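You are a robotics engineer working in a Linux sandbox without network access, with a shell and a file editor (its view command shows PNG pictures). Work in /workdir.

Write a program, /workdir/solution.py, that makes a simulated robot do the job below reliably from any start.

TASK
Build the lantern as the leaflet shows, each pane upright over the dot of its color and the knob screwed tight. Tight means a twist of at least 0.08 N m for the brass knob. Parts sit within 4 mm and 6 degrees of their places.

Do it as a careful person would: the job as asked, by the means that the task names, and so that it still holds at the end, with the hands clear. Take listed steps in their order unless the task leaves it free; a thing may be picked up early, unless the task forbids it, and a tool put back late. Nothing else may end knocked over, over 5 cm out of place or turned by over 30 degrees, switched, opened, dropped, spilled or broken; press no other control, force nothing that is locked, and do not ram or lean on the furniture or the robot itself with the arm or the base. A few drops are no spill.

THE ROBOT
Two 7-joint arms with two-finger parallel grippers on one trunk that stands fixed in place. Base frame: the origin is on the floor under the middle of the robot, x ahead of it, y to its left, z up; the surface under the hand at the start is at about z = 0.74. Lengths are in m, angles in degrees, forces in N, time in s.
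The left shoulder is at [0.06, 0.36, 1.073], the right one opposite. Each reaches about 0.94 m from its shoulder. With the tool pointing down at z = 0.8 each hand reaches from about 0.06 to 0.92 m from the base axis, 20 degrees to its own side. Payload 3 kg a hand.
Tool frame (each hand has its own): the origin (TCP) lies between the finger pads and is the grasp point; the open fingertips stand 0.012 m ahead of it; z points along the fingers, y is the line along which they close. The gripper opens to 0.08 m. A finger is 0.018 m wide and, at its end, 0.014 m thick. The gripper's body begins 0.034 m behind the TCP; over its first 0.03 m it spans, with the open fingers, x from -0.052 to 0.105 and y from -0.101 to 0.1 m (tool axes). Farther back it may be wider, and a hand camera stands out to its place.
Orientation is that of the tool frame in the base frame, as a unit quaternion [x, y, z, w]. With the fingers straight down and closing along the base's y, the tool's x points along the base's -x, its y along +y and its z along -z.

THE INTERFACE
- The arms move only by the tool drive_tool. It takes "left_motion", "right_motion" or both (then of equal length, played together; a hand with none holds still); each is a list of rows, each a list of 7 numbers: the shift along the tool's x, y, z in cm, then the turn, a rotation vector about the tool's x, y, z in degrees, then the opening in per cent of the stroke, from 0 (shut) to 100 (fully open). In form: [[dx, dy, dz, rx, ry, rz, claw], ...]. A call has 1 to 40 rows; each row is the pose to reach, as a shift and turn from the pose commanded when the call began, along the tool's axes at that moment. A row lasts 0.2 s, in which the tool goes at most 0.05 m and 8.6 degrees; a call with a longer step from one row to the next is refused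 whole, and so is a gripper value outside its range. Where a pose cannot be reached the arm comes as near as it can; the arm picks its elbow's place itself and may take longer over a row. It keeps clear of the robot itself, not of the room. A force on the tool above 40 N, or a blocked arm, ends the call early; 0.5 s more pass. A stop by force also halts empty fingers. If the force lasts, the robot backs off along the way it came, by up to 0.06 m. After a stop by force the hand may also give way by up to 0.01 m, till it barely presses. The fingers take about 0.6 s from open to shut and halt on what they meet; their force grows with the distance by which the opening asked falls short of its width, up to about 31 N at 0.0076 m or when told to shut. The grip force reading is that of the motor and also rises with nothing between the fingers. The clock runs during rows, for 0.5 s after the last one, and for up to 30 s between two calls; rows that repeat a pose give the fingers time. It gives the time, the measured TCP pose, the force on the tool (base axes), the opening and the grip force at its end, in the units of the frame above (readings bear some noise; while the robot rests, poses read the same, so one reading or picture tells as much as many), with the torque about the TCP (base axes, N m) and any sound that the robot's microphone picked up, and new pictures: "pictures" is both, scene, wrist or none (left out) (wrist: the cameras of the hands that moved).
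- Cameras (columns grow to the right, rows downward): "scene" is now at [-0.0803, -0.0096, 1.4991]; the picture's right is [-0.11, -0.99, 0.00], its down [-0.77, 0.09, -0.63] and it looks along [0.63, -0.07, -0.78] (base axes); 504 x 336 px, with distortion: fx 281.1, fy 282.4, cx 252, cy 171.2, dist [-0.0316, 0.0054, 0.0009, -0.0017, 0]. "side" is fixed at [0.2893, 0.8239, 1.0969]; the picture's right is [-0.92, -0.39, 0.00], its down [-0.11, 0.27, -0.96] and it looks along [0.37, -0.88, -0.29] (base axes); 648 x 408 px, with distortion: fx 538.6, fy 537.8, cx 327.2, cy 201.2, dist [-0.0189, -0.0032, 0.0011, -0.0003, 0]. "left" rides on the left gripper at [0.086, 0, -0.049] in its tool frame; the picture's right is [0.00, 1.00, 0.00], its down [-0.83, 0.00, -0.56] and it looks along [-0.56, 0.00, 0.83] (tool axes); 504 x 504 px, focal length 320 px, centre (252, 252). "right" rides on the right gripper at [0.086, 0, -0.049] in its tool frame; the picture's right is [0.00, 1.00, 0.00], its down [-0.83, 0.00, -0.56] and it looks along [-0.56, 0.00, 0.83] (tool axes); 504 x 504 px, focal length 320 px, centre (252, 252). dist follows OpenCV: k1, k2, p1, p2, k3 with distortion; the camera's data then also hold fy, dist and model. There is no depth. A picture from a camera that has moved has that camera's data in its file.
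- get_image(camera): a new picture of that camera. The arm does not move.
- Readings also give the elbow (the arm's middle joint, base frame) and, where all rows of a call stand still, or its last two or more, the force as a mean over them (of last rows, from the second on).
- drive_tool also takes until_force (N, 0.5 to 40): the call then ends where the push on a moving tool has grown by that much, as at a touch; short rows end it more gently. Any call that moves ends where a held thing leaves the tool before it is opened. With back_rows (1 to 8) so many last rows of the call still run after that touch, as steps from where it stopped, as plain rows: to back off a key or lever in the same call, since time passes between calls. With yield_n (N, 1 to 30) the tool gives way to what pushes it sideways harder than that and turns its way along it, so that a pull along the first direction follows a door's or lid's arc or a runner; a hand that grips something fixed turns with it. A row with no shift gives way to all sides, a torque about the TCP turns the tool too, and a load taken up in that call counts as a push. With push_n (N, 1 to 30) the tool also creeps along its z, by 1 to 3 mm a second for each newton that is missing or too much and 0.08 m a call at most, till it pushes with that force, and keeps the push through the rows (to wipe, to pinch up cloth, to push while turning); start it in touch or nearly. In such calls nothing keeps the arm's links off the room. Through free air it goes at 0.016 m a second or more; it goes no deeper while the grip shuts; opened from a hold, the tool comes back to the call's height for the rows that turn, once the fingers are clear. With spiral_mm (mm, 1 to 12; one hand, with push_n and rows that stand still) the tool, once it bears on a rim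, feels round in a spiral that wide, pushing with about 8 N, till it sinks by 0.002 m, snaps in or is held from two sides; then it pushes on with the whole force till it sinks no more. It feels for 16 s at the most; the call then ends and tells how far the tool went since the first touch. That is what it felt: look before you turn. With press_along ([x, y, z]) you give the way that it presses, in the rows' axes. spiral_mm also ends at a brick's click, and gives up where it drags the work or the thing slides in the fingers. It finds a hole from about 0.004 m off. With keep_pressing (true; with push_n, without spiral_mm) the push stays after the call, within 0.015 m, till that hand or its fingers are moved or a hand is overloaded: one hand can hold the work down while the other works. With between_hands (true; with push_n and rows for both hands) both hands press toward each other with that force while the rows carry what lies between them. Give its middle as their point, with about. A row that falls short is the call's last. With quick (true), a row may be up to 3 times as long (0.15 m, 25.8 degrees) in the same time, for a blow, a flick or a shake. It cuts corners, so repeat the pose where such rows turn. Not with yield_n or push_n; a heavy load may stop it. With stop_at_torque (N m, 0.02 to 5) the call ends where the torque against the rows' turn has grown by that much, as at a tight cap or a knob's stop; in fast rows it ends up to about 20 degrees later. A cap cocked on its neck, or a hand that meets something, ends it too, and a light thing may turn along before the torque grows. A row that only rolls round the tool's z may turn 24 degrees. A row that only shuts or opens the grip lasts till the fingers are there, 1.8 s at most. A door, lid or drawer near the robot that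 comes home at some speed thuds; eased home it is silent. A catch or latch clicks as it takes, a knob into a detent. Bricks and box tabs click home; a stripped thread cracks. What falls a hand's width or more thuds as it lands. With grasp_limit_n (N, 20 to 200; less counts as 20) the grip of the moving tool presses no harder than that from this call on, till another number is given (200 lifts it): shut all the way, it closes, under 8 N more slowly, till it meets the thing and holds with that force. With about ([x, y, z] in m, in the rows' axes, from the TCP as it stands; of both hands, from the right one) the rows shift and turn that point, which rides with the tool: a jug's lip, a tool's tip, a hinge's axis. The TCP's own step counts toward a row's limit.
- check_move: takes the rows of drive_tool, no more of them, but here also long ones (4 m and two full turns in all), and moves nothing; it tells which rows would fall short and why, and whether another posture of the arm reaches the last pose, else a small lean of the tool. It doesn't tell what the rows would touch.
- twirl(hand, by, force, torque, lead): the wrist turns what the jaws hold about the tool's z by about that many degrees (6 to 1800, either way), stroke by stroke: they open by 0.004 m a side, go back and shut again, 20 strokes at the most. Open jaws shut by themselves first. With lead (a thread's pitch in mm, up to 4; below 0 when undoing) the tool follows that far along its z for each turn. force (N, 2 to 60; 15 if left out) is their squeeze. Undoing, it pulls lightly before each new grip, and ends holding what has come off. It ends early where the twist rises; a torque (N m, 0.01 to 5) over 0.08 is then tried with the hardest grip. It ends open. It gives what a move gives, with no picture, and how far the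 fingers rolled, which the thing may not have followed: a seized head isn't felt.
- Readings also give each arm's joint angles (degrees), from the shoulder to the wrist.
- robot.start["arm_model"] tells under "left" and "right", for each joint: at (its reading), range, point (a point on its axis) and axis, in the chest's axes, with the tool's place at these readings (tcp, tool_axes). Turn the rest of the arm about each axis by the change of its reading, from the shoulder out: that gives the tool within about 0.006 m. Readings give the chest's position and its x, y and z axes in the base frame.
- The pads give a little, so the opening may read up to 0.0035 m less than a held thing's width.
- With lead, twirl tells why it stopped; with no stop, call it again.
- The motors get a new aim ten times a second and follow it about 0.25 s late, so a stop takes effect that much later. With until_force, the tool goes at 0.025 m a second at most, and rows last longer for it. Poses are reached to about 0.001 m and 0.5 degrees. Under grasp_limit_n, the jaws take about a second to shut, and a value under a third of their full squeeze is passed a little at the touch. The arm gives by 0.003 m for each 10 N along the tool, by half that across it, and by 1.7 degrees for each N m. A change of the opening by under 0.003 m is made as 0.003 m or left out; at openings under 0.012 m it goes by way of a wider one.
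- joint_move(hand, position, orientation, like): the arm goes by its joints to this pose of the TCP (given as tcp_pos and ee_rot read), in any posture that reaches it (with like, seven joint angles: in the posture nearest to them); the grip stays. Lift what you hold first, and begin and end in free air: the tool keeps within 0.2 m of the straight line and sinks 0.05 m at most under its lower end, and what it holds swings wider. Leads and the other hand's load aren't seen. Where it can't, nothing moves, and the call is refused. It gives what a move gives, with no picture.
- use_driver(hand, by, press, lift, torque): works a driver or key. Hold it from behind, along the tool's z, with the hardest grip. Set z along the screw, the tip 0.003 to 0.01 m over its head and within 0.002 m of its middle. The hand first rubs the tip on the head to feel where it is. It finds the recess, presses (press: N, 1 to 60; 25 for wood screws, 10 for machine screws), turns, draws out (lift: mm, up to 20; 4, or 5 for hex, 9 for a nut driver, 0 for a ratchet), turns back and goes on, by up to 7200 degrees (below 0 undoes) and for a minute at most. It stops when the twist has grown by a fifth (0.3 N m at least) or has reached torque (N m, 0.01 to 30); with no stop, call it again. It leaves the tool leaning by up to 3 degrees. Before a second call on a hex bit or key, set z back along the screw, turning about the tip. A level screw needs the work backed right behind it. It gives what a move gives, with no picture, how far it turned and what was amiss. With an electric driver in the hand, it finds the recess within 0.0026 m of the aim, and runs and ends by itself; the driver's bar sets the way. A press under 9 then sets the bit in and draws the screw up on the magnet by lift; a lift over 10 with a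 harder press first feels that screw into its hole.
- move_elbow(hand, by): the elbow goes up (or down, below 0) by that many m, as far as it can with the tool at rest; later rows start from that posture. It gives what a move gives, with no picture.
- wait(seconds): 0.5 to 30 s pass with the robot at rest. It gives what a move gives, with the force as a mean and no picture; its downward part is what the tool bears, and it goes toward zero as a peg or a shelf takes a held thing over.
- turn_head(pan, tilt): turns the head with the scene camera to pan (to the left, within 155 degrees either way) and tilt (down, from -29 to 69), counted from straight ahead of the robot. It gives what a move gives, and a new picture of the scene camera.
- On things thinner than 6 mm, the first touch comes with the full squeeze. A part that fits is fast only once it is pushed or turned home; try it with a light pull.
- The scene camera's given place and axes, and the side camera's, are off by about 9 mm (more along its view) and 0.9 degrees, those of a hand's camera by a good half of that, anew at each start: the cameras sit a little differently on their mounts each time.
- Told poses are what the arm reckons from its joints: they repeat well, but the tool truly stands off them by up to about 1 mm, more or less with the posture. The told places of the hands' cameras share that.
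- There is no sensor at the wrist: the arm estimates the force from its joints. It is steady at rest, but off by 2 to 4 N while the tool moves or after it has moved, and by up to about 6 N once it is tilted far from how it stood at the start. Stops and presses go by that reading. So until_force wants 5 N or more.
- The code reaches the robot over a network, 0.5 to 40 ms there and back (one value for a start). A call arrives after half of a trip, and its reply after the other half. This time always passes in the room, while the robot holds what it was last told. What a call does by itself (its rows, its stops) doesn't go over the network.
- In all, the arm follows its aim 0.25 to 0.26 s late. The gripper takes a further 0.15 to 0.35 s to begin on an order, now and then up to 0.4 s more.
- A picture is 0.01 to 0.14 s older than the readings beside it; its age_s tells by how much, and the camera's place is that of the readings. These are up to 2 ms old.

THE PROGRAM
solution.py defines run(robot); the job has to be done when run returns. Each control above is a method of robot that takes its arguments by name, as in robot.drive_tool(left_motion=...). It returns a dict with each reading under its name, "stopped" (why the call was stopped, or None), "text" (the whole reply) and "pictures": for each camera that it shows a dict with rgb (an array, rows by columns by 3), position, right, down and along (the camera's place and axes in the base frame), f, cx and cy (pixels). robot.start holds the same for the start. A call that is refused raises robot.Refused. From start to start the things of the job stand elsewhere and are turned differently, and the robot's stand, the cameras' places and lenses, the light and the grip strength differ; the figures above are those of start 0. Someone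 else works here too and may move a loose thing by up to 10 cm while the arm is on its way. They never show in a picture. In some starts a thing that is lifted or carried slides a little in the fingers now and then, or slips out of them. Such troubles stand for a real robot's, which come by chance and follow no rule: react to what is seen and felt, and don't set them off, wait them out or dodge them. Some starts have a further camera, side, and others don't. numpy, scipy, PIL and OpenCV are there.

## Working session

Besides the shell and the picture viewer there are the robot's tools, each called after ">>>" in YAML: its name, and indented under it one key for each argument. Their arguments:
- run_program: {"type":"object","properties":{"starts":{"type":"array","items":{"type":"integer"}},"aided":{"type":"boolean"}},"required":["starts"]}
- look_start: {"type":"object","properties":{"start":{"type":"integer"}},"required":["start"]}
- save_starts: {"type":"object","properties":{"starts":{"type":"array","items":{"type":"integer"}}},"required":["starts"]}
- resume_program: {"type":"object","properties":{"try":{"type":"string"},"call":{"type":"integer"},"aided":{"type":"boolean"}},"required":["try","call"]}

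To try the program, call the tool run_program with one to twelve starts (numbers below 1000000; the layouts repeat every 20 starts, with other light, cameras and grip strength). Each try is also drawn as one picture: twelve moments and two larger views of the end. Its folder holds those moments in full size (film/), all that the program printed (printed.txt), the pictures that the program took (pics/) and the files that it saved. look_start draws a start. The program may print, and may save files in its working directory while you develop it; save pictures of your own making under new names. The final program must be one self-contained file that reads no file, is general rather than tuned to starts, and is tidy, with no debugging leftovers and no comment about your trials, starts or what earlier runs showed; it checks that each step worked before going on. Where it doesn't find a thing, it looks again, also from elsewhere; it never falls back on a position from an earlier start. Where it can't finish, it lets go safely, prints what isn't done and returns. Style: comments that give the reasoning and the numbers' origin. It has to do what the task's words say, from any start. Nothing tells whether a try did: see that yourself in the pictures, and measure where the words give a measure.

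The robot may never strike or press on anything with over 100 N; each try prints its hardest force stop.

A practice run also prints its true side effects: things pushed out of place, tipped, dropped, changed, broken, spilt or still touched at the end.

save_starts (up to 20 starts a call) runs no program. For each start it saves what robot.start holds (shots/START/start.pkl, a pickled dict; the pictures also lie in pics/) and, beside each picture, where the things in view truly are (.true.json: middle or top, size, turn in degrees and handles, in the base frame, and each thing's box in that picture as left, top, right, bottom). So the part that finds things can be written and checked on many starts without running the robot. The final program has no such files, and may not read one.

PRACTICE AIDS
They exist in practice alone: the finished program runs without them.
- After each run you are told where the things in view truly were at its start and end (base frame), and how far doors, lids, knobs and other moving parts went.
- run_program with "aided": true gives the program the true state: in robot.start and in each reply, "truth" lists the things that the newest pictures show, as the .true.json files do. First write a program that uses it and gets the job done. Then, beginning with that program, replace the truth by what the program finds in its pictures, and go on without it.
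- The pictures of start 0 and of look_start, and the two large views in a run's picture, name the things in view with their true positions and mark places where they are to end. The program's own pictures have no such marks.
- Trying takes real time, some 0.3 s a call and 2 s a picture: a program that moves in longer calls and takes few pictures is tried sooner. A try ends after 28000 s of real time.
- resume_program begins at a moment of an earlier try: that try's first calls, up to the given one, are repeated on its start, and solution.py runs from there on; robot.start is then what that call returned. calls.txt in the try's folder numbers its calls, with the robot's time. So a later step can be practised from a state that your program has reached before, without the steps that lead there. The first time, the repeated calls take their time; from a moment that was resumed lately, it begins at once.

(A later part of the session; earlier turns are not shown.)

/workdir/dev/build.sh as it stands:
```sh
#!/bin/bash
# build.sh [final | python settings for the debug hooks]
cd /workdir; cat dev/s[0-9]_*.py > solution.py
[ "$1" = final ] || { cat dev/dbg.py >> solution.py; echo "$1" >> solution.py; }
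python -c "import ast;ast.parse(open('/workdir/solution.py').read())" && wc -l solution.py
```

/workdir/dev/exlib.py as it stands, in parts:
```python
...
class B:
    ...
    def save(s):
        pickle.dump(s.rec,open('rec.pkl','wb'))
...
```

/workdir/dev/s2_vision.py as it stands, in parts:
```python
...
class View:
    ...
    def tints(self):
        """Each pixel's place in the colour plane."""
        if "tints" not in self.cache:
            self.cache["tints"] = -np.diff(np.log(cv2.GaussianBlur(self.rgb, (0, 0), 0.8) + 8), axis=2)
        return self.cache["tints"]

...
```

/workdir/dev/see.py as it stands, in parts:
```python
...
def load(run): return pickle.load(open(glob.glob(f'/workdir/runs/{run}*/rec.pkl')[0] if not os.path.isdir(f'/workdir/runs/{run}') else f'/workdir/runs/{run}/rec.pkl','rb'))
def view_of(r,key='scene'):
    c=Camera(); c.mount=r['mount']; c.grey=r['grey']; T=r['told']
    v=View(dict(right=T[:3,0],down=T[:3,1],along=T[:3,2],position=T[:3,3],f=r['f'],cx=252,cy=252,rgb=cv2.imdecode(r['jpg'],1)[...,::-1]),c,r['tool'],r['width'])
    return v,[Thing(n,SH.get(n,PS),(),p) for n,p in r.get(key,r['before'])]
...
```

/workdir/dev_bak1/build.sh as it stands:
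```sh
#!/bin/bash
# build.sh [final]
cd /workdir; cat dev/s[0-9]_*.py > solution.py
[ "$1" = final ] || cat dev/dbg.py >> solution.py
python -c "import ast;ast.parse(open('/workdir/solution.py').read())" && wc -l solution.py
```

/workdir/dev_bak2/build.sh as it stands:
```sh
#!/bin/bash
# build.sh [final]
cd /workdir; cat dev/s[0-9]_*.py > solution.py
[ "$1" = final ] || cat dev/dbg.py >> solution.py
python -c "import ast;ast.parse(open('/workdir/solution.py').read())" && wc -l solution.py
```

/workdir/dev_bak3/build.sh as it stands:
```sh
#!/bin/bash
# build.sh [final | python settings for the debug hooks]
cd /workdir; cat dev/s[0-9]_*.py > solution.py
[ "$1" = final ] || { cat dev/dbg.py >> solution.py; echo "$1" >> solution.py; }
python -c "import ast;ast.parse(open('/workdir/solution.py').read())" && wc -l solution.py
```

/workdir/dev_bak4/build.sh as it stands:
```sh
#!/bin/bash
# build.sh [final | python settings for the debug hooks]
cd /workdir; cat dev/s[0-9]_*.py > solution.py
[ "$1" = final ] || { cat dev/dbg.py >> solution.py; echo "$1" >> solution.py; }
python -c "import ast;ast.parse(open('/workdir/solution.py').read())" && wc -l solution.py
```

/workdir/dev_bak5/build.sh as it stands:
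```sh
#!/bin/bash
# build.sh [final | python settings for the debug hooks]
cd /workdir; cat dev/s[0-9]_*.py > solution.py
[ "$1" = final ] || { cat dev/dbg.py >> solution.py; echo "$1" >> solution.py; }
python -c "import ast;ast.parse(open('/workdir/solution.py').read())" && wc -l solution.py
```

```bash
cd /workdir; cp -r dev dev_bak6; dev/build.sh "_P.update(p=0.35,only=['pane'],t=(1.1,1.9),salt=11)"
```

```text
2176 solution.py
```

>>> run_program:
  starts: [120,121,122,123,124,125,126,127]

```text
start 120: the program ran to its end; ended at 2541 s after 1685 calls; force stops 3, the hardest at 40 N; side effects: none; picture: runs/067_start120/film.png
truly, at the start (base frame, m): lantern base middle [0.643, 0.018, 0.752], turned -62.0 degrees; brass cup middle [0.412, -0.093, 0.75], turned 155.0 degrees; battery tea light middle [0.493, 0.027, 0.763], turned -83.0 degrees; grooved post middle [0.65, 0.375, 0.807], turned -108.0 degrees; grooved post middle [0.634, 0.327, 0.807], turned 162.0 degrees; grooved post middle [0.619, 0.28, 0.807], turned -108.0 degrees; grooved post middle [0.603, 0.232, 0.807], turned 162.0 degrees; red heart pane middle [0.625, -0.19, 0.794], turned -118.0 degrees; yellow star pane middle [0.554, -0.152, 0.794], turned -118.0 degrees; green fir pane middle [0.66, -0.209, 0.794], turned -118.0 degrees; blue flower pane middle [0.589, -0.171, 0.794], turned -118.0 degrees; top frame middle [0.442, 0.209, 0.749], turned 10.0 degrees; copper roof middle [0.521, -0.434, 0.771], turned 78.0 degrees; brass knob middle [0.453, -0.338, 0.755], turned -110.0 degrees; post block middle [0.627, 0.304, 0.75], turned -108.0 degrees; pane block middle [0.607, -0.181, 0.749], turned -118.0 degrees
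truly, at the end (base frame, m): lantern base middle [0.644, 0.019, 0.752], turned -62.0 degrees; brass cup middle [0.644, 0.019, 0.768], turned 153.0 degrees; battery tea light middle [0.644, 0.019, 0.785], turned -100.0 degrees; grooved post middle [0.625, -0.043, 0.809], turned 28.0 degrees; grooved post middle [0.663, 0.081, 0.809], turned -153.0 degrees; grooved post middle [0.706, 0.0, 0.809], turned 118.0 degrees; grooved post middle [0.582, 0.038, 0.809], turned -62.0 degrees; red heart pane middle [0.603, -0.002, 0.813], turned -63.0 degrees; yellow star pane middle [0.665, -0.022, 0.813], turned 27.0 degrees; green fir pane middle [0.685, 0.041, 0.813], turned -63.0 degrees; blue flower pane middle [0.622, 0.06, 0.813], turned -153.0 degrees; top frame middle [0.644, 0.019, 0.872], turned 28.0 degrees; copper roof middle [0.644, 0.019, 0.904], turned 117.0 degrees; brass knob middle [0.644, 0.019, 0.941], turned -84.0 degrees; post block middle [0.627, 0.303, 0.75], turned -108.0 degrees
The lantern is built, and its knob is tight.
#16 LOWER cup short 2.2; #73 INJECT yellow pane 1.7 [0.61 -0.09 0.99]; #82 FOUND yellow pane at [0.593 -0.231 0.760] tilt 90; #82 unwind True [-18.5, 12.3, 30.7, 134.2, -28.3, 23.5, -137.5]; d; #87 unwind True [-1.6, 9.6, 9.2, 136.7, -19.6, 20.5, -143.6]; d; #92 unwind True [-3.7, 9.7, 8.8, 137.2, -18.4, 19.9, -144.5]; d; #97 unwind True [-4.3, 9.8, 8.5, 137.6, -18.7, 19.3, -144.3]; d; #102 unwind True [-4.2, 9.9, 7.6, 137.2, -18.9, 20.1, -143.8]; d; #107 unwind True [5.2, 8.1, 0.0, 140.6, -16.3, 17.7, -145.1]; d; #112 unwind True [4.2, 10.4, 0.1, 138.7, -17.1, 17.7, -144.2]; d; #117 unwind True [0.7, 6.5, 5.1, 144.6, -19.8, 15.7, -142.8]; d; #122 unwind True [1.0, 6.7, 4.9, 144.6, -20.3, 15.6, -142.4]; d; #127 unwind True [10.1, 2.7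, -1.9, 150.1, -19.7, 13.7, -142.8]; d; #132 unwind True [16.6, -1.3, -6.3, 155.2, -21.5, 12.7, -141.6]; d; #137 unwind True [16.3, -1.2, -6.0, 155.3, -22.2, 12.5, -141.0]; d; #142 unwind True [22.8, -5.0, -10.3, 159.7, -25.5, 12.3, -138.4]; d; #147 unwind True [28.4, -5.8, -11.2, 160.6, -26.7, 12.1, -137.7]; d; #152 unwind True [19.9, -4.7, 3.9, 159.5, -22.7, 11.9, -140.0]; d; #157 unwind True [19.6, -4.6, 4.1, 159.6, -22.7, 11.4, -139.8]; d; #162 unwind True [32.4, -9.1, -6.7, 164.5, -29.4, 11.5, -134.8]; d; #167 unwind True [34.1, -14.1, -4.4, 169.7, -30.4, 11.4, -134.0]; d; #172 unwind True [36.6, -17.6, -5.1, 172.7, -32.2, 12.8, -129.1]; d; #177 unwind True [34.3, -17.6, -1.9, 172.5, -32.2, 13.4, -124.0]; #181 unwind True [-22.1, -53.6, 82.4,

start 121: the program ran to its end; ended at 2693 s after 1658 calls; force stops 3, the hardest at 40 N; side effects: none; picture: runs/067_start121/film.png
truly, at the start (base frame, m): lantern base middle [0.633, 0.012, 0.752], turned -179.0 degrees; brass cup middle [0.467, 0.076, 0.75], turned 97.0 degrees; battery tea light middle [0.456, -0.269, 0.763], turned -160.0 degrees; grooved post middle [0.687, 0.297, 0.807], turned -81.0 degrees; grooved post middle [0.694, 0.248, 0.807], turned -171.0 degrees; grooved post middle [0.702, 0.198, 0.807], turned -81.0 degrees; grooved post middle [0.709, 0.149, 0.807], turned -171.0 degrees; red heart pane middle [0.572, -0.154, 0.794], turned -106.0 degrees; yellow star pane middle [0.495, -0.132, 0.794], turned -106.0 degrees; green fir pane middle [0.611, -0.165, 0.794], turned -106.0 degrees; blue flower pane middle [0.534, -0.143, 0.794], turned -106.0 degrees; top frame middle [0.544, 0.387, 0.749], turned -64.0 degrees; copper roof middle [0.563, -0.416, 0.771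], turned 148.0 degrees; brass knob middle [0.74, -0.222, 0.755], turned 60.0 degrees; post block middle [0.698, 0.223, 0.75], turned -81.0 degrees; pane block middle [0.553, -0.148, 0.749], turned -106.0 degrees
truly, at the end (base frame, m): lantern base middle [0.632, 0.012, 0.752], turned 180.0 degrees; brass cup middle [0.632, 0.012, 0.768], turned 96.0 degrees; battery tea light middle [0.631, 0.013, 0.785], turned -146.0 degrees; grooved post middle [0.586, -0.033, 0.809], turned -1.0 degrees; grooved post middle [0.678, -0.034, 0.809], turned 89.0 degrees; grooved post middle [0.586, 0.059, 0.809], turned -91.0 degrees; grooved post middle [0.678, 0.058, 0.809], turned 179.0 degrees; red heart pane middle [0.632, 0.058, 0.813], turned -1.0 degrees; yellow star pane middle [0.586, 0.013, 0.813], turned -91.0 degrees; green fir pane middle [0.631, -0.034, 0.813], turned 179.0 degrees; blue flower pane middle [0.678, 0.012, 0.813], turned -91.0 degrees; top frame middle [0.632, 0.012, 0.872], turned -91.0 degrees; copper roof middle [0.632, 0.012, 0.904], turned 179.0 degrees; brass knob middle [0.632, 0.012, 0.941], turned 74.0 degrees
The lantern is built, and its knob is tight.
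#14 moved cup 86; notook; #56 INJECT green pane 1.5 [0.61 -0.16 0.99]; #65 FOUND green pane at [0.606 -0.162 0.794] tilt 6; #74 INJECT red pane 1.1 [0.57 -0.15 0.99]; #81 FOUND red pane at [0.655 -0.178 0.753] tilt 103; #81 unwind True [-13.5, 24.3, 30.9, 118.7, -35.5, 30.2, -131.1]; d; #86 unwind True [10.4, 26.4, 6.7, 111.3, -17.3, 29.4, -144.1]; d; #91 unwind True [2.2, 31.0, 17.5, 107.0, -27.4, 31.8, -138.4]; d; #96 unwind True [2.0, 34.0, 18.7, 102.2, -27.7, 34.1, -139.4]; d; #101 unwind True [-3.3, 35.3, 24.8, 101.7, -34.8, 36.0, -130.8]; d; #106 unwind True [-4.3, 35.1, 25.3, 102.0, -35.4, 36.5, -130.4]; d; #111 unwind True [-6.3, 33.9, 26.7, 104.2, -36.7, 36.4, -127.2]; d; #116 unwind True [-4.4, 32.2, 24.2, 106.4, -34.3, 34.6, -128.5]; d; #121 unwind True [-5.6, 30.4, 24.1, 109.2, -34.7, 33.4, -126.2]; d; #126 unwind True [-17.7, 29.8, 34.5, 113.6, -42.5, 34.4, -121.0]; d; #131 unwind True [-16.0, 27.3, 30.0, 115.7, -38.9, 32.0, -122.6]; d; #136 unwind True [-14.0, 25.4, 24.7, 117.3, -35.5, 30.1, -124.2]; d; #141 unwind True [-13.4, 24.4, 22.3, 118.2, -33.0, 29.1, -126.7]; d; #146 unwind True [-16.6, 25.2, 25.7, 117.9, -35.4, 30.0, -125.8]; d; #151 unwind True [-17.2, 25.9, 25.5, 116.6, -34.7, 30.3, -127.3]; d; #156 unwind True [-15.3, 25.6, 23.0, 116.5, -32.5, 30.2, -129.0]; d; #161 unwind True [-14.1, 21.8, 21.3, 122.1, -31.8, 27.0, -129.5]; d; #166 unwind True [-11.6, 18.2, 18.5, 127.5, -29.7, 24.2, -130.7]; d; #171 unwind True [-11.0, 16.0, 18.5, 130.6, -29.5, 22

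start 122: the program ran to its end; ended at 537 s after 376 calls; force stops 0; side effects: none; picture: runs/067_start122/film.png
truly, at the start (base frame, m): lantern base middle [0.457, -0.008, 0.752], turned 41.0 degrees; brass cup middle [0.292, 0.056, 0.75], turned -4.0 degrees; battery tea light middle [0.3, -0.025, 0.763], turned -176.0 degrees; grooved post middle [0.519, 0.341, 0.807], turned -91.0 degrees; grooved post middle [0.517, 0.291, 0.807], turned 179.0 degrees; grooved post middle [0.516, 0.241, 0.807], turned -91.0 degrees; grooved post middle [0.515, 0.191, 0.807], turned 179.0 degrees; red heart pane middle [0.508, -0.314, 0.794], turned -119.0 degrees; yellow star pane middle [0.438, -0.275, 0.794], turned -119.0 degrees; green fir pane middle [0.543, -0.333, 0.794], turned -119.0 degrees; blue flower pane middle [0.473, -0.295, 0.794], turned -119.0 degrees; top frame middle [0.354, 0.339, 0.749], turned -136.0 degrees; copper roof middle [0.415, -0.541, 0.771], turned 47.0 degrees; brass knob middle [0.303, -0.168, 0.755], turned -156.0 degrees; pane block middle [0.491, -0.304, 0.749], turned -119.0 degrees; leaflet middle [0.763, 0.066, 0.873], turned -85.0 degrees
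truly, at the end (base frame, m): lantern base middle [0.458, -0.008, 0.752], turned 41.0 degrees; brass cup middle [0.458, -0.008, 0.768], turned 8.0 degrees; battery tea light middle [0.458, -0.008, 0.785], turned 165.0 degrees; grooved post middle [0.463, 0.057, 0.809], turned -139.0 degrees; grooved post middle [0.523, -0.012, 0.809], turned 131.0 degrees; grooved post middle [0.393, -0.003, 0.809], turned -49.0 degrees; grooved post middle [0.454, -0.073, 0.809], turned 41.0 degrees; red heart pane middle [0.488, -0.042, 0.813], turned -139.0 degrees; yellow star pane middle [0.438, -0.275, 0.794], turned -119.0 degrees; green fir pane middle [0.429, 0.027, 0.813], turned -139.0 degrees; blue flower pane middle [0.518, -0.32, 0.759], turned -118.0 degrees; top frame middle [0.354, 0.339, 0.749], turned -136.0 degrees; copper roof middle [0.415, -0.541, 0.771], turned 47.0 degrees; brass knob middle [0.303, -0.168, 0.755], turned -156.0 degrees; pane block middle [0.491, -0.304, 0.749], turned -119.0 degrees; post block middle [0.517, 0.266, 0.75], turned -91.0 degrees
Stopped: the blue pane lies flat, and there is no place at the table's edge to take it up.
Not set in: blue pane, yellow pane, top frame, roof, knob.
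#66 INJECT blue pane 1.4 [0.47 -0.30 0.99]; #75 FOUND blue pane at [0.519 -0.321 0.760] tilt 90

start 123: the program ran to its end; ended at 1054 s after 633 calls; force stops 0; side effects: none; picture: runs/067_start123/film.png
truly, at the start (base frame, m): lantern base middle [0.563, 0.065, 0.752], turned -27.0 degrees; brass cup middle [0.432, 0.263, 0.75], turned -53.0 degrees; battery tea light middle [0.419, 0.114, 0.763], turned -11.0 degrees; grooved post middle [0.623, 0.426, 0.807], turned -63.0 degrees; grooved post middle [0.646, 0.381, 0.807], turned -153.0 degrees; grooved post middle [0.669, 0.337, 0.807], turned -63.0 degrees; grooved post middle [0.692, 0.292, 0.807], turned -153.0 degrees; red heart pane middle [0.647, -0.117, 0.794], turned -101.0 degrees; yellow star pane middle [0.569, -0.103, 0.794], turned -101.0 degrees; green fir pane middle [0.687, -0.125, 0.794], turned -101.0 degrees; blue flower pane middle [0.608, -0.11, 0.794], turned -101.0 degrees; top frame middle [0.469, 0.448, 0.749], turned -15.0 degrees; copper roof middle [0.651, -0.338, 0.771], turned 60.0 degrees; brass knob middle [0.478, -0.377, 0.755], turned -165.0 degrees; pane block middle [0.628, -0.114, 0.749], turned -101.0 degrees; post block middle [0.658, 0.359, 0.75], turned -63.0 degrees
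truly, at the end (base frame, m): lantern base middle [0.563, 0.065, 0.752], turned -27.0 degrees; brass cup middle [0.563, 0.065, 0.768], turned -65.0 degrees; battery tea light middle [0.564, 0.064, 0.785], turned -8.0 degrees; grooved post middle [0.501, 0.045, 0.809], turned -28.0 degrees; grooved post middle [0.583, 0.003, 0.809], turned 62.0 degrees; grooved post middle [0.544, 0.127, 0.809], turned -117.0 degrees; grooved post middle [0.625, 0.085, 0.809], turned 152.0 degrees; red heart pane middle [0.542, 0.024, 0.813], turned -27.0 degrees; yellow star pane middle [0.604, 0.044, 0.813], turned -117.0 degrees; green fir pane middle [0.585, 0.106, 0.813], turned -27.0 degrees; blue flower pane middle [0.523, 0.087, 0.813], turned -118.0 degrees; top frame middle [0.563, 0.065, 0.872], turned -117.0 degrees; copper roof middle [0.563, 0.065, 0.904], turned 62.0 degrees; brass knob middle [0.563, 0.065, 0.941], turned -140.0 degrees; post block middle [0.658, 0.359, 0.75], turned -63.0 degrees
The lantern is built, and its knob is tight.
#56 INJECT yellow pane 1.8 [0.59 -0.02 0.99]; #65 FOUND yellow pane at [0.576 -0.073 0.807] tilt 0; #75 INJECT blue pane 1.4 [0.61 -0.11 0.99]; #82 FOUND blue pane at [0.613 -0.111 0.794] tilt 6; #90 DROP red pane 1.3s [0.648 -0.118 0.916] w 0.0 told; #97 FOUND red pane at [0.649 -0.118 0.794] tilt 2

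start 124: the program ran to its end; ended at 2371 s after 1336 calls; force stops 2, the hardest at 44 N; side effects: none; picture: runs/067_start124/film.png
truly, at the start (base frame, m): lantern base middle [0.51, -0.012, 0.752], turned 136.0 degrees; brass cup middle [0.296, -0.043, 0.75], turned -25.0 degrees; battery tea light middle [0.3, 0.026, 0.763], turned 100.0 degrees; grooved post middle [0.561, 0.326, 0.807], turned -88.0 degrees; grooved post middle [0.563, 0.276, 0.807], turned -178.0 degrees; grooved post middle [0.565, 0.226, 0.807], turned -88.0 degrees; grooved post middle [0.567, 0.176, 0.807], turned -178.0 degrees; red heart pane middle [0.597, -0.251, 0.794], turned -91.0 degrees; yellow star pane middle [0.517, -0.249, 0.794], turned -91.0 degrees; green fir pane middle [0.637, -0.251, 0.794], turned -91.0 degrees; blue flower pane middle [0.557, -0.25, 0.794], turned -91.0 degrees; top frame middle [0.405, 0.36, 0.749], turned -105.0 degrees; copper roof middle [0.384, -0.272, 0.771], turned 44.0 degrees; brass knob middle [0.358, 0.078, 0.755], turned 179.0 degrees; pane block middle [0.577, -0.25, 0.749], turned -91.0 degrees; post block middle [0.564, 0.251, 0.75], turned -88.0 degrees
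truly, at the end (base frame, m): lantern base middle [0.508, -0.013, 0.752], turned 135.0 degrees; brass cup middle [0.508, -0.013, 0.768], turned -58.0 degrees; battery tea light middle [0.507, -0.014, 0.785], turned 115.0 degrees; grooved post middle [0.507, 0.052, 0.809], turned -135.0 degrees; grooved post middle [0.573, -0.013, 0.809], turned 135.0 degrees; grooved post middle [0.443, -0.014, 0.809], turned -44.0 degrees; grooved post middle [0.508, -0.078, 0.809], turned 45.0 degrees; red heart pane middle [0.54, 0.02, 0.813], turned -44.0 degrees; yellow star pane middle [0.475, 0.019, 0.813], turned -135.0 degrees; green fir pane middle [0.475, -0.046, 0.813], turned -45.0 degrees; blue flower pane middle [0.541, -0.045, 0.813], turned -135.0 degrees; top frame middle [0.508, -0.013, 0.872], turned -135.0 degrees; copper roof middle [0.507, -0.013, 0.904], turned 45.0 degrees; brass knob middle [0.507, -0.013, 0.941], turned 136.0 degrees; post block middle [0.564, 0.251, 0.75], turned -88.0 degrees; pane block middle [0.576, -0.25, 0.749], turned -91.0 degrees
The lantern is built, and its knob is tight.
#61 INJECT blue pane 1.1 [0.56 -0.25 0.99]; #70 FOUND blue pane at [0.505 -0.247 0.760] tilt 90; #70 unwind True [17.0, -1.7, -4.3, 151.6, -21.0, 17.3, -135.5]; d; d; d; d; d; d; d; d; d; d; #120 unwind True [89.6, -38.6, -47.6, 173.7, -67.9, 40.8, -7.3]; d; d; #138 unwind True [-9.4, -41.8, 81.3, 164.4, 70.1, 31.6, -192.5]; d; d; d; d; d; d; #178 regrip [-0.6 -0.5 92.4]; #178 hooked

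start 125: the program ran to its end; ended at 1792 s after 1077 calls; force stops 0; side effects: none; picture: runs/067_start125/film.png
truly, at the start (base frame, m): lantern base middle [0.655, -0.132, 0.752], turned -72.0 degrees; brass cup middle [0.641, 0.059, 0.75], turned 152.0 degrees; battery tea light middle [0.46, -0.028, 0.763], turned 149.0 degrees; grooved post middle [0.709, 0.335, 0.807], turned -93.0 degrees; grooved post middle [0.707, 0.285, 0.807], turned 177.0 degrees; grooved post middle [0.704, 0.235, 0.807], turned -93.0 degrees; grooved post middle [0.701, 0.185, 0.807], turned 177.0 degrees; red heart pane middle [0.678, -0.319, 0.794], turned -63.0 degrees; yellow star pane middle [0.607, -0.355, 0.794], turned -63.0 degrees; green fir pane middle [0.714, -0.301, 0.794], turned -63.0 degrees; blue flower pane middle [0.643, -0.337, 0.794], turned -63.0 degrees; top frame middle [0.44, 0.286, 0.749], turned -102.0 degrees; copper roof middle [0.457, -0.289, 0.771], turned -57.0 degrees; brass knob middle [0.478, -0.454, 0.755], turned 173.0 degrees; post block middle [0.705, 0.26, 0.75], turned -93.0 degrees; pane block middle [0.66, -0.328, 0.749], turned -63.0 degrees
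truly, at the end (base frame, m): lantern base middle [0.655, -0.13, 0.752], turned -72.0 degrees; brass cup middle [0.655, -0.13, 0.768], turned 139.0 degrees; battery tea light middle [0.655, -0.13, 0.785], turned 122.0 degrees; grooved post middle [0.625, -0.188, 0.809], turned 18.0 degrees; grooved post middle [0.685, -0.073, 0.809], turned -162.0 degrees; grooved post middle [0.597, -0.101, 0.809], turned -72.0 degrees; grooved post middle [0.713, -0.16, 0.809], turned 108.0 degrees; red heart pane middle [0.611, -0.144, 0.813], turned -72.0 degrees; yellow star pane middle [0.668, -0.174, 0.813], turned -162.0 degrees; green fir pane middle [0.699, -0.116, 0.813], turned -72.0 degrees; blue flower pane middle [0.64, -0.086, 0.813], turned -162.0 degrees; top frame middle [0.655, -0.13, 0.872], turned -72.0 degrees; copper roof middle [0.655, -0.13, 0.904], turned 17.0 degrees; brass knob middle [0.655, -0.13, 0.941], turned -154.0 degrees
The lantern is built, and its knob is tight.
#18 LOWER cup short 2.4; #31 slide post 1.00 [-2.2 1.1] 1.6; #55 INJECT yellow pane 1.3 [0.61 -0.35 0.99]; #71 FOUND yellow pane at [0.558 -0.376 0.753] tilt 102; #71 unwind True [-20.0, 4.6, 16.6, 144.8, -23.4, 17.8, -138.1]; d; #76 unwind True [-5.8, 4.3, 7.1, 145.3, -21.5, 17.2, -139.6]; d; d; d; d; d; d; d; d; d; d; d; #133 regrip [-0.1 -0.7 92.1]; #133 hooked; #164 moved top frame 96; notook; #173 moved roof 18; notook

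start 126: the program ran to its end; ended at 974 s after 585 calls; force stops 0; side effects: none; picture: runs/067_start126/film.png
truly, at the start (base frame, m): lantern base middle [0.545, 0.019, 0.752], turned -68.0 degrees; brass cup middle [0.401, 0.098, 0.75], turned -25.0 degrees; battery tea light middle [0.398, -0.05, 0.763], turned 51.0 degrees; grooved post middle [0.614, 0.365, 0.807], turned -92.0 degrees; grooved post middle [0.612, 0.315, 0.807], turned 178.0 degrees; grooved post middle [0.61, 0.265, 0.807], turned -92.0 degrees; grooved post middle [0.608, 0.215, 0.807], turned 178.0 degrees; red heart pane middle [0.624, -0.284, 0.794], turned -101.0 degrees; yellow star pane middle [0.545, -0.268, 0.794], turned -101.0 degrees; green fir pane middle [0.663, -0.291, 0.794], turned -101.0 degrees; blue flower pane middle [0.585, -0.276, 0.794], turned -101.0 degrees; top frame middle [0.458, 0.244, 0.749], turned 49.0 degrees; copper roof middle [0.407, -0.239, 0.771], turned -97.0 degrees; brass knob middle [0.59, -0.142, 0.755], turned -135.0 degrees; pane block middle [0.604, -0.28, 0.749], turned -101.0 degrees; leaflet middle [0.844, -0.073, 0.873], turned -96.0 degrees
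truly, at the end (base frame, m): lantern base middle [0.545, 0.019, 0.752], turned -68.0 degrees; brass cup middle [0.546, 0.019, 0.768], turned -49.0 degrees; battery tea light middle [0.546, 0.02, 0.785], turned 43.0 degrees; grooved post middle [0.52, -0.041, 0.809], turned 22.0 degrees; grooved post middle [0.605, -0.006, 0.809], turned 112.0 degrees; grooved post middle [0.485, 0.044, 0.809], turned -68.0 degrees; grooved post middle [0.571, 0.079, 0.809], turned -158.0 degrees; red heart pane middle [0.502, 0.002, 0.813], turned -68.0 degrees; yellow star pane middle [0.562, -0.024, 0.813], turned -158.0 degrees; green fir pane middle [0.588, 0.036, 0.813], turned -68.0 degrees; blue flower pane middle [0.528, 0.062, 0.813], turned -158.0 degrees; top frame middle [0.545, 0.019, 0.872], turned 22.0 degrees; copper roof middle [0.545, 0.019, 0.904], turned -68.0 degrees; brass knob middle [0.545, 0.019, 0.941], turned -143.0 degrees; pane block middle [0.603, -0.281, 0.749], turned -102.0 degrees; post block middle [0.611, 0.29, 0.75], turned -93.0 degrees
The lantern is built, and its knob is tight.
#65 INJECT blue pane 1.2 [0.58 -0.28 0.99]; #74 FOUND blue pane at [0.568 -0.276 0.807] tilt 21; #74 unwind True [-12.0, -0.2, 21.4, 140.7, -14.6, 26.6, -143.0]; d; #82 slide blue pane 1.00 [-4.8 0.5] 0.2; #82 set blue tilt 0; #83 regrip [-0.5 -0.4 92.5]; #83 unprop True

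start 127: the program ran to its end; ended at 504 s after 338 calls; force stops 0; side effects: none; picture: runs/067_start127/film.png
truly, at the start (base frame, m): lantern base middle [0.667, -0.11, 0.752], turned -5.0 degrees; brass cup middle [0.462, -0.082, 0.75], turned -144.0 degrees; battery tea light middle [0.434, -0.19, 0.763], turned -9.0 degrees; grooved post middle [0.764, 0.196, 0.807], turned -115.0 degrees; grooved post middle [0.744, 0.151, 0.807], turned 155.0 degrees; grooved post middle [0.723, 0.105, 0.807], turned -115.0 degrees; grooved post middle [0.702, 0.06, 0.807], turned 155.0 degrees; red heart pane middle [0.712, -0.38, 0.794], turned -87.0 degrees; yellow star pane middle [0.632, -0.384, 0.794], turned -87.0 degrees; green fir pane middle [0.752, -0.378, 0.794], turned -87.0 degrees; blue flower pane middle [0.672, -0.382, 0.794], turned -87.0 degrees; top frame middle [0.478, 0.212, 0.749], turned -93.0 degrees; copper roof middle [0.476, -0.534, 0.771], turned -35.0 degrees; brass knob middle [0.428, -0.367, 0.755], turned 11.0 degrees; post block middle [0.733, 0.128, 0.75], turned -115.0 degrees; pane block middle [0.692, -0.381, 0.749], turned -87.0 degrees
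truly, at the end (base frame, m): lantern base middle [0.667, -0.11, 0.752], turned -5.0 degrees; brass cup middle [0.667, -0.11, 0.768], turned -179.0 degrees; battery tea light middle [0.668, -0.109, 0.785], turned -14.0 degrees; grooved post middle [0.625, -0.06, 0.809], turned -95.0 degrees; grooved post middle [0.618, -0.152, 0.809], turned -5.0 degrees; grooved post middle [0.717, -0.068, 0.809], turned 175.0 degrees; grooved post middle [0.71, -0.16, 0.809], turned 85.0 degrees; red heart pane middle [0.712, -0.38, 0.794], turned -87.0 degrees; yellow star pane middle [0.58, -0.381, 0.752], turned -86.0 degrees; green fir pane middle [0.752, -0.378, 0.794], turned -87.0 degrees; blue flower pane middle [0.672, -0.382, 0.794], turned -87.0 degrees; top frame middle [0.478, 0.212, 0.749], turned -93.0 degrees; copper roof middle [0.476, -0.534, 0.771], turned -35.0 degrees; brass knob middle [0.428, -0.367, 0.755], turned 11.0 degrees
Stopped: the yellow pane fell and was not found again.
Not set in: yellow pane, blue pane, red pane, green pane, top frame, roof, knob.
#56 INJECT yellow pane 1.7 [0.65 -0.31 0.99]
```

```bash
cd /workdir; grep -v '^.*    fit' runs/067_start127/log.txt | tail -12 | cut -c1-200; grep -v '^.*    fit' runs/067_start122/log.txt | tail -32 | cut -c1-200; python dev/see.py 067_start127 5 380 59 60 61 62 63 64 65 66 67 68; grep -h "40 N\|passed its" runs/067_start12*/log.txt | cut -c1-250
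```

```text
 373.2 #56   fingers 0 0.0022 43.6
 373.2 #56  took True [-0.1 -0.1 0.3][-0.40 0.18 0.04]
 376.5 #56 SOUND ['heard: thud']
 377.8 #56   fingers 0 0.0 30.6
 377.8 #56 EVENT INJECT yellow pane 1.7 [0.65 -0.31 0.99]
 387.3 #58 edge 0.3591
 406.4 #62   locate_fallen 0.23 yellow pane at [0.582 -0.380 0.787] tilt 87
 431.8 #65    track pane block True colour 0.80 [-0.3 -0.1 -0.0][0.00 0.00 0.01]
 431.8 #65   locate_fallen 0.17 yellow pane at [0.583 -0.378 0.781] tilt 93
 460.8 #69   locate_fallen 0.25 yellow pane at [0.711 -0.120 0.785] tilt 178
 489.1 #72    track base True colour 0.75 [0.8 -0.8 -0.3][-0.00 0.00 0.04]
 489.1 #72   locate_fallen 0.09 yellow pane at [0.712 -0.118 0.786] tilt 180
 467.2 #66 SOUND ['heard: thud']
 468.7 #66   fingers 0 0.0 34.1
 468.7 #66 EVENT INJECT blue pane 1.4 [0.47 -0.30 0.99]
 477.1 #68 edge 0.2109
 493.8 #72   locate_fallen 0.95 blue pane at [0.519 -0.321 0.760] tilt 90
 520.9 #75    track pane block True colour 0.80 [-0.4 -0.1 -0.2][0.00 0.00 0.02]
 520.9 #75   locate_fallen 1.00 blue pane at [0.519 -0.321 0.760] tilt 90
 520.9 #75 EVENT FOUND blue pane at [0.519 -0.321 0.760] tilt 90
 520.9 #75 state f75 call 374
 520.9 #75   hook_plan [0.280 -0.400] None
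 520.9 #75   hook_plan [0.280 -0.360] None
 520.9 #75   hook_plan [0.280 -0.440] None
 520.9 #75   hook_plan [0.280 -0.320] None
 520.9 #75   hook_plan [0.280 -0.240] None
 520.9 #75   hook_plan [0.280 -0.080] None
 520.9 #75   hook_plan [0.280 -0.120] None
 520.9 #75   hook_plan [0.280 -0.280] None
 520.9 #75   hook_plan [0.280 -0.200] None
 520.9 #75   hook_plan [0.280 -0.040] None
 520.9 #75   hook_plan [0.280 -0.160] None
 520.9 #75   hook_plan [0.280 -0.000] None
 520.9 #75   hook_plan [0.280 0.040] None
 520.9 #75   hook_plan [0.280 0.080] None
 520.9 #75   hook_plan [0.280 0.120] None
 520.9 #75   hook_plan [0.280 0.160] None
 520.9 #75   hook_plan [0.280 0.200] None
 520.9 #75   hook_plan [0.280 0.240] None
 520.9 #75   hook_plan [0.280 0.280] None
 520.9 #75   hook_plan [0.280 0.320] None
 520.9 #75   hook_plan [0.280 0.440] None
 520.9 #75   hook_plan [0.280 0.400] None
 520.9 #75   hook_plan [0.280 0.360] None
 943.2 #114   right feel stopped in row 10 (right hand): the force on the tool passed its limit at 40 N (the readings are from after the stop) err [-17.4 -26.3 -1.9][0.00 0.00 -0.00] F [1.8, -1.0, 0.1] w 0.0462 
1131.9 #129   right feel stopped in row 12 (right hand): the force on the tool passed its limit at 40 N (the readings are from after the stop) err [-2.5 -29.7 -1.8][-0.10 -0.06 0.00] F [0.0, -0.6, -0.2] w 0.0462 
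1387.9 #149   left feel stopped in row 9 (left hand): the force on the tool passed its limit at 40 N (the readings are from after the stop) err [-33.2 16.4 -2.0][0.00 0.00 0.00] F [0.9, -0.3, 0.7] w 0.0458 
1317.2 #138   right feel stopped in row 5 (right hand): the force on the tool passed its limit at 40 N (the readings are from after the stop) err [-15.8 6.7 -2.0][-0.17 -0.09 39.89] F [-0.7, -0.2, 3.4] w 0.0456 
1640.4 #163   right feel stopped in row 2 (right hand): the force on the tool passed its limit at 40 N (the readings are from after the stop) err [-7.8 -7.5 -2.4][-0.26 -0.00 3.59] F [-1.5, 1.2, 2.3] w 0.0456 
1900.3 #183   right feel stopped in row 14 (right hand): the force on the tool passed its limit at 40 N (the readings are from after the stop) err [-8.4 -32.0 -2.4][-0.07 0.09 0.00] F [-2.0, 0.5, 2.1] w 0.0456 
 753.6 #92   right feel stopped in row 14 (right hand): the force on the tool passed its limit at 44 N (the readings are from after the stop) err [-12.9 -21.1 -2.0][-0.11 -0.03 -0.00] F [-0.7, -0.4, 0.6] w 0.0461 
 997.0 #112   right feel stopped in row 13 (right hand): the force on the tool passed its limit at 40 N (the readings are from after the stop) err [0.2 -37.2 -2.1][0.41 -0.08 0.16] F [0.9, 0.0, 0.9] w 0.0461 
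```

View /tmp/a.png

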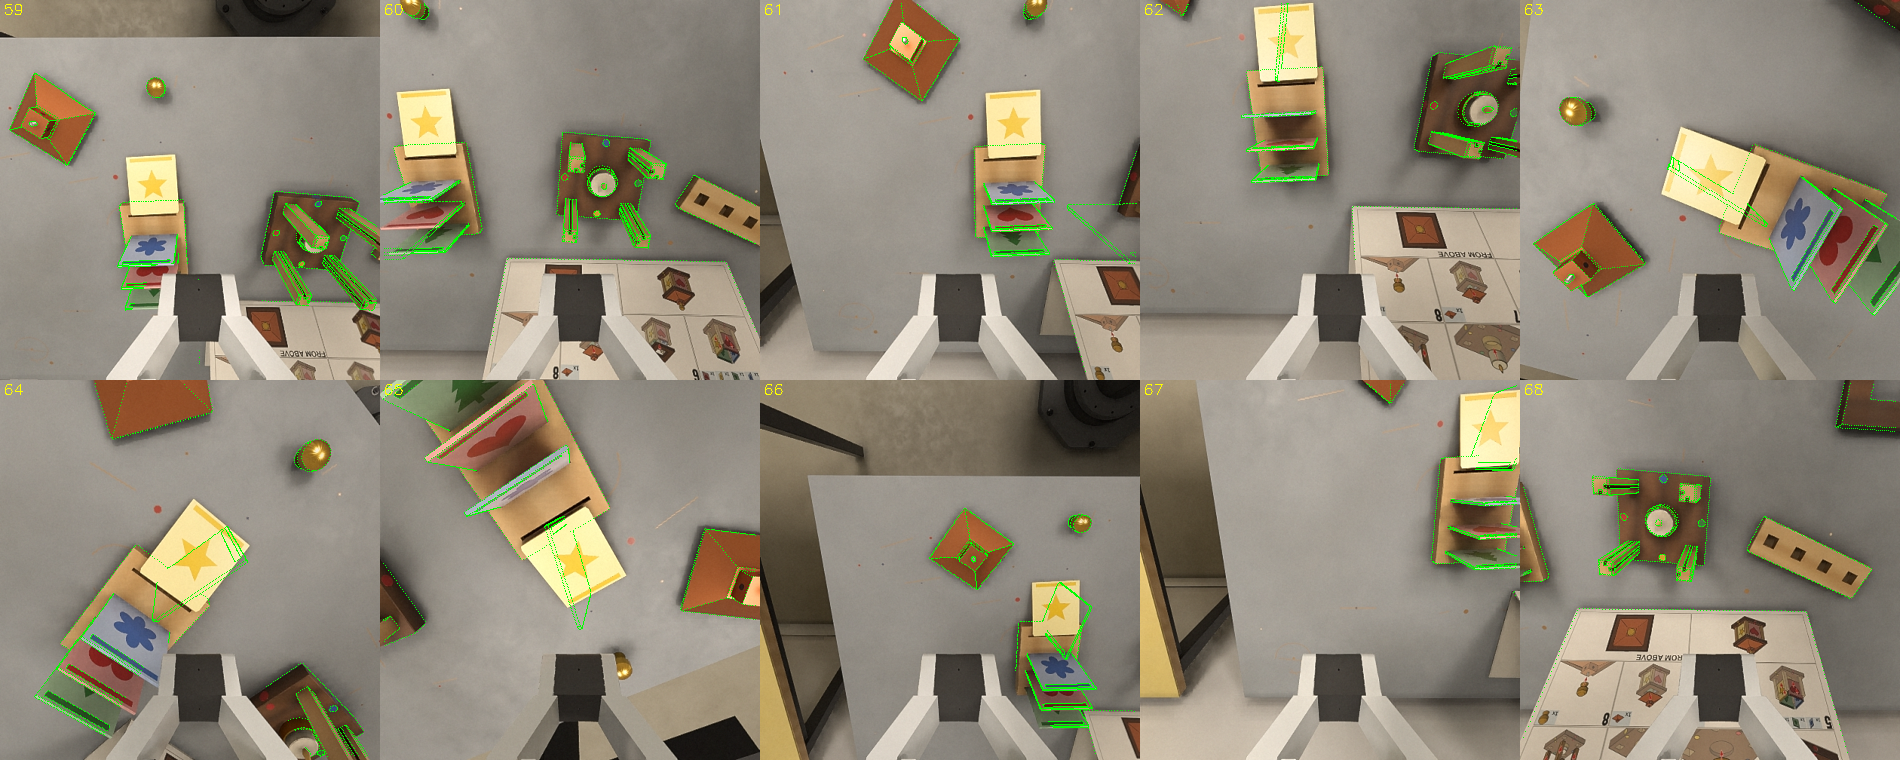

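```bash
cd /workdir; for f in runs/0[3-6]*/log.txt; do e=$(grep -o "edge 0\.[0-9]*" $f | head -1); [ -n "$e" ] && echo "$(( $(echo $f | sed 's/.*start\([0-9]*\).*/\1/') % 20 )) $e"; done | sort -n | awk '!s[$1]++' | tr '\n' ';'; echo; grep "hook_plan.*(" runs/067_start124/log.txt | tail -3; grep -h "FOUND.*pane" runs/0[3-6]*/log.txt | sed 's/.*FOUND//' | awk '{print $6,$8}' | tr -d ']' | sort | uniq -c | tr '\n' ';'; python - <<'E'
import sys; sys.argv=['x']
exec(open('/workdir/dev/see.py').read().split("if __name__")[0])
rec=load('067_start127')
for i,uv in ((63,(250,200)),(63,(262,232)),(64,(260,190)),(59,(180,230))):
    v,sc=view_of(rec[i]); print(v.rgb[uv[1],uv[0]], v.tints()[uv[1],uv[0]]-v.camera.grey)
E
python - <<'E'
import pickle,json,numpy as np
from PIL import Image
M=Image.new('RGB',(504*4,336*3))
for k,s in enumerate((2,4,5,7,8,9,11,12,13,15,16,18)):
    d=pickle.load(open(f'/workdir/shots/{s}/start.pkl','rb')); M.paste(Image.fromarray(np.asarray(d['pictures']['scene']['rgb'],np.uint8)),(504*(k%4),336*(k//4)))
M.save('/tmp/a.png')
E
```

```text
0 edge 0.3106;1 edge 0.3587;2 edge 0.2103;3 edge 0.3587;4 edge 0.2591;5 edge 0.3591;6 edge 0.3089;7 edge 0.3591;8 edge 0.2605;9 edge 0.2605;10 edge 0.4105;11 edge 0.3591;12 edge 0.3099;13 edge 0.4087;14 edge 0.3089;15 edge 0.3094;16 edge 0.3093;17 edge 0.3609;18 edge 0.3606;19 edge 0.3602;
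1751.0 #167   hook_plan [0.326 0.089] ('left', '20', -90)
1811.9 #171   hook_plan [0.328 0.120] ('left', '20', -90)
1895.2 #176   hook_plan [0.326 0.103] ('left', '20', -90)
      2 0.742 90;      1 0.751 102;      2 0.752 101;      1 0.753 102;      2 0.753 103;      1 0.754 105;      5 0.760 90;      1 0.763 90;      1 0.789 0;      1 0.794 2;      2 0.794 6;      1 0.799 10;      1 0.800 10;      1 0.801 10;      1 0.803 24;      1 0.804 24;      1 0.807 0;      1 0.807 21;      1 0.813 2;      1 1.158 80;[253. 239. 188.] [0.02 0.17]
[252. 215. 115.] [0.12 0.53]
[250. 229. 163.] [0.05 0.26]
[254. 248. 181.] [-0.01  0.24]
```

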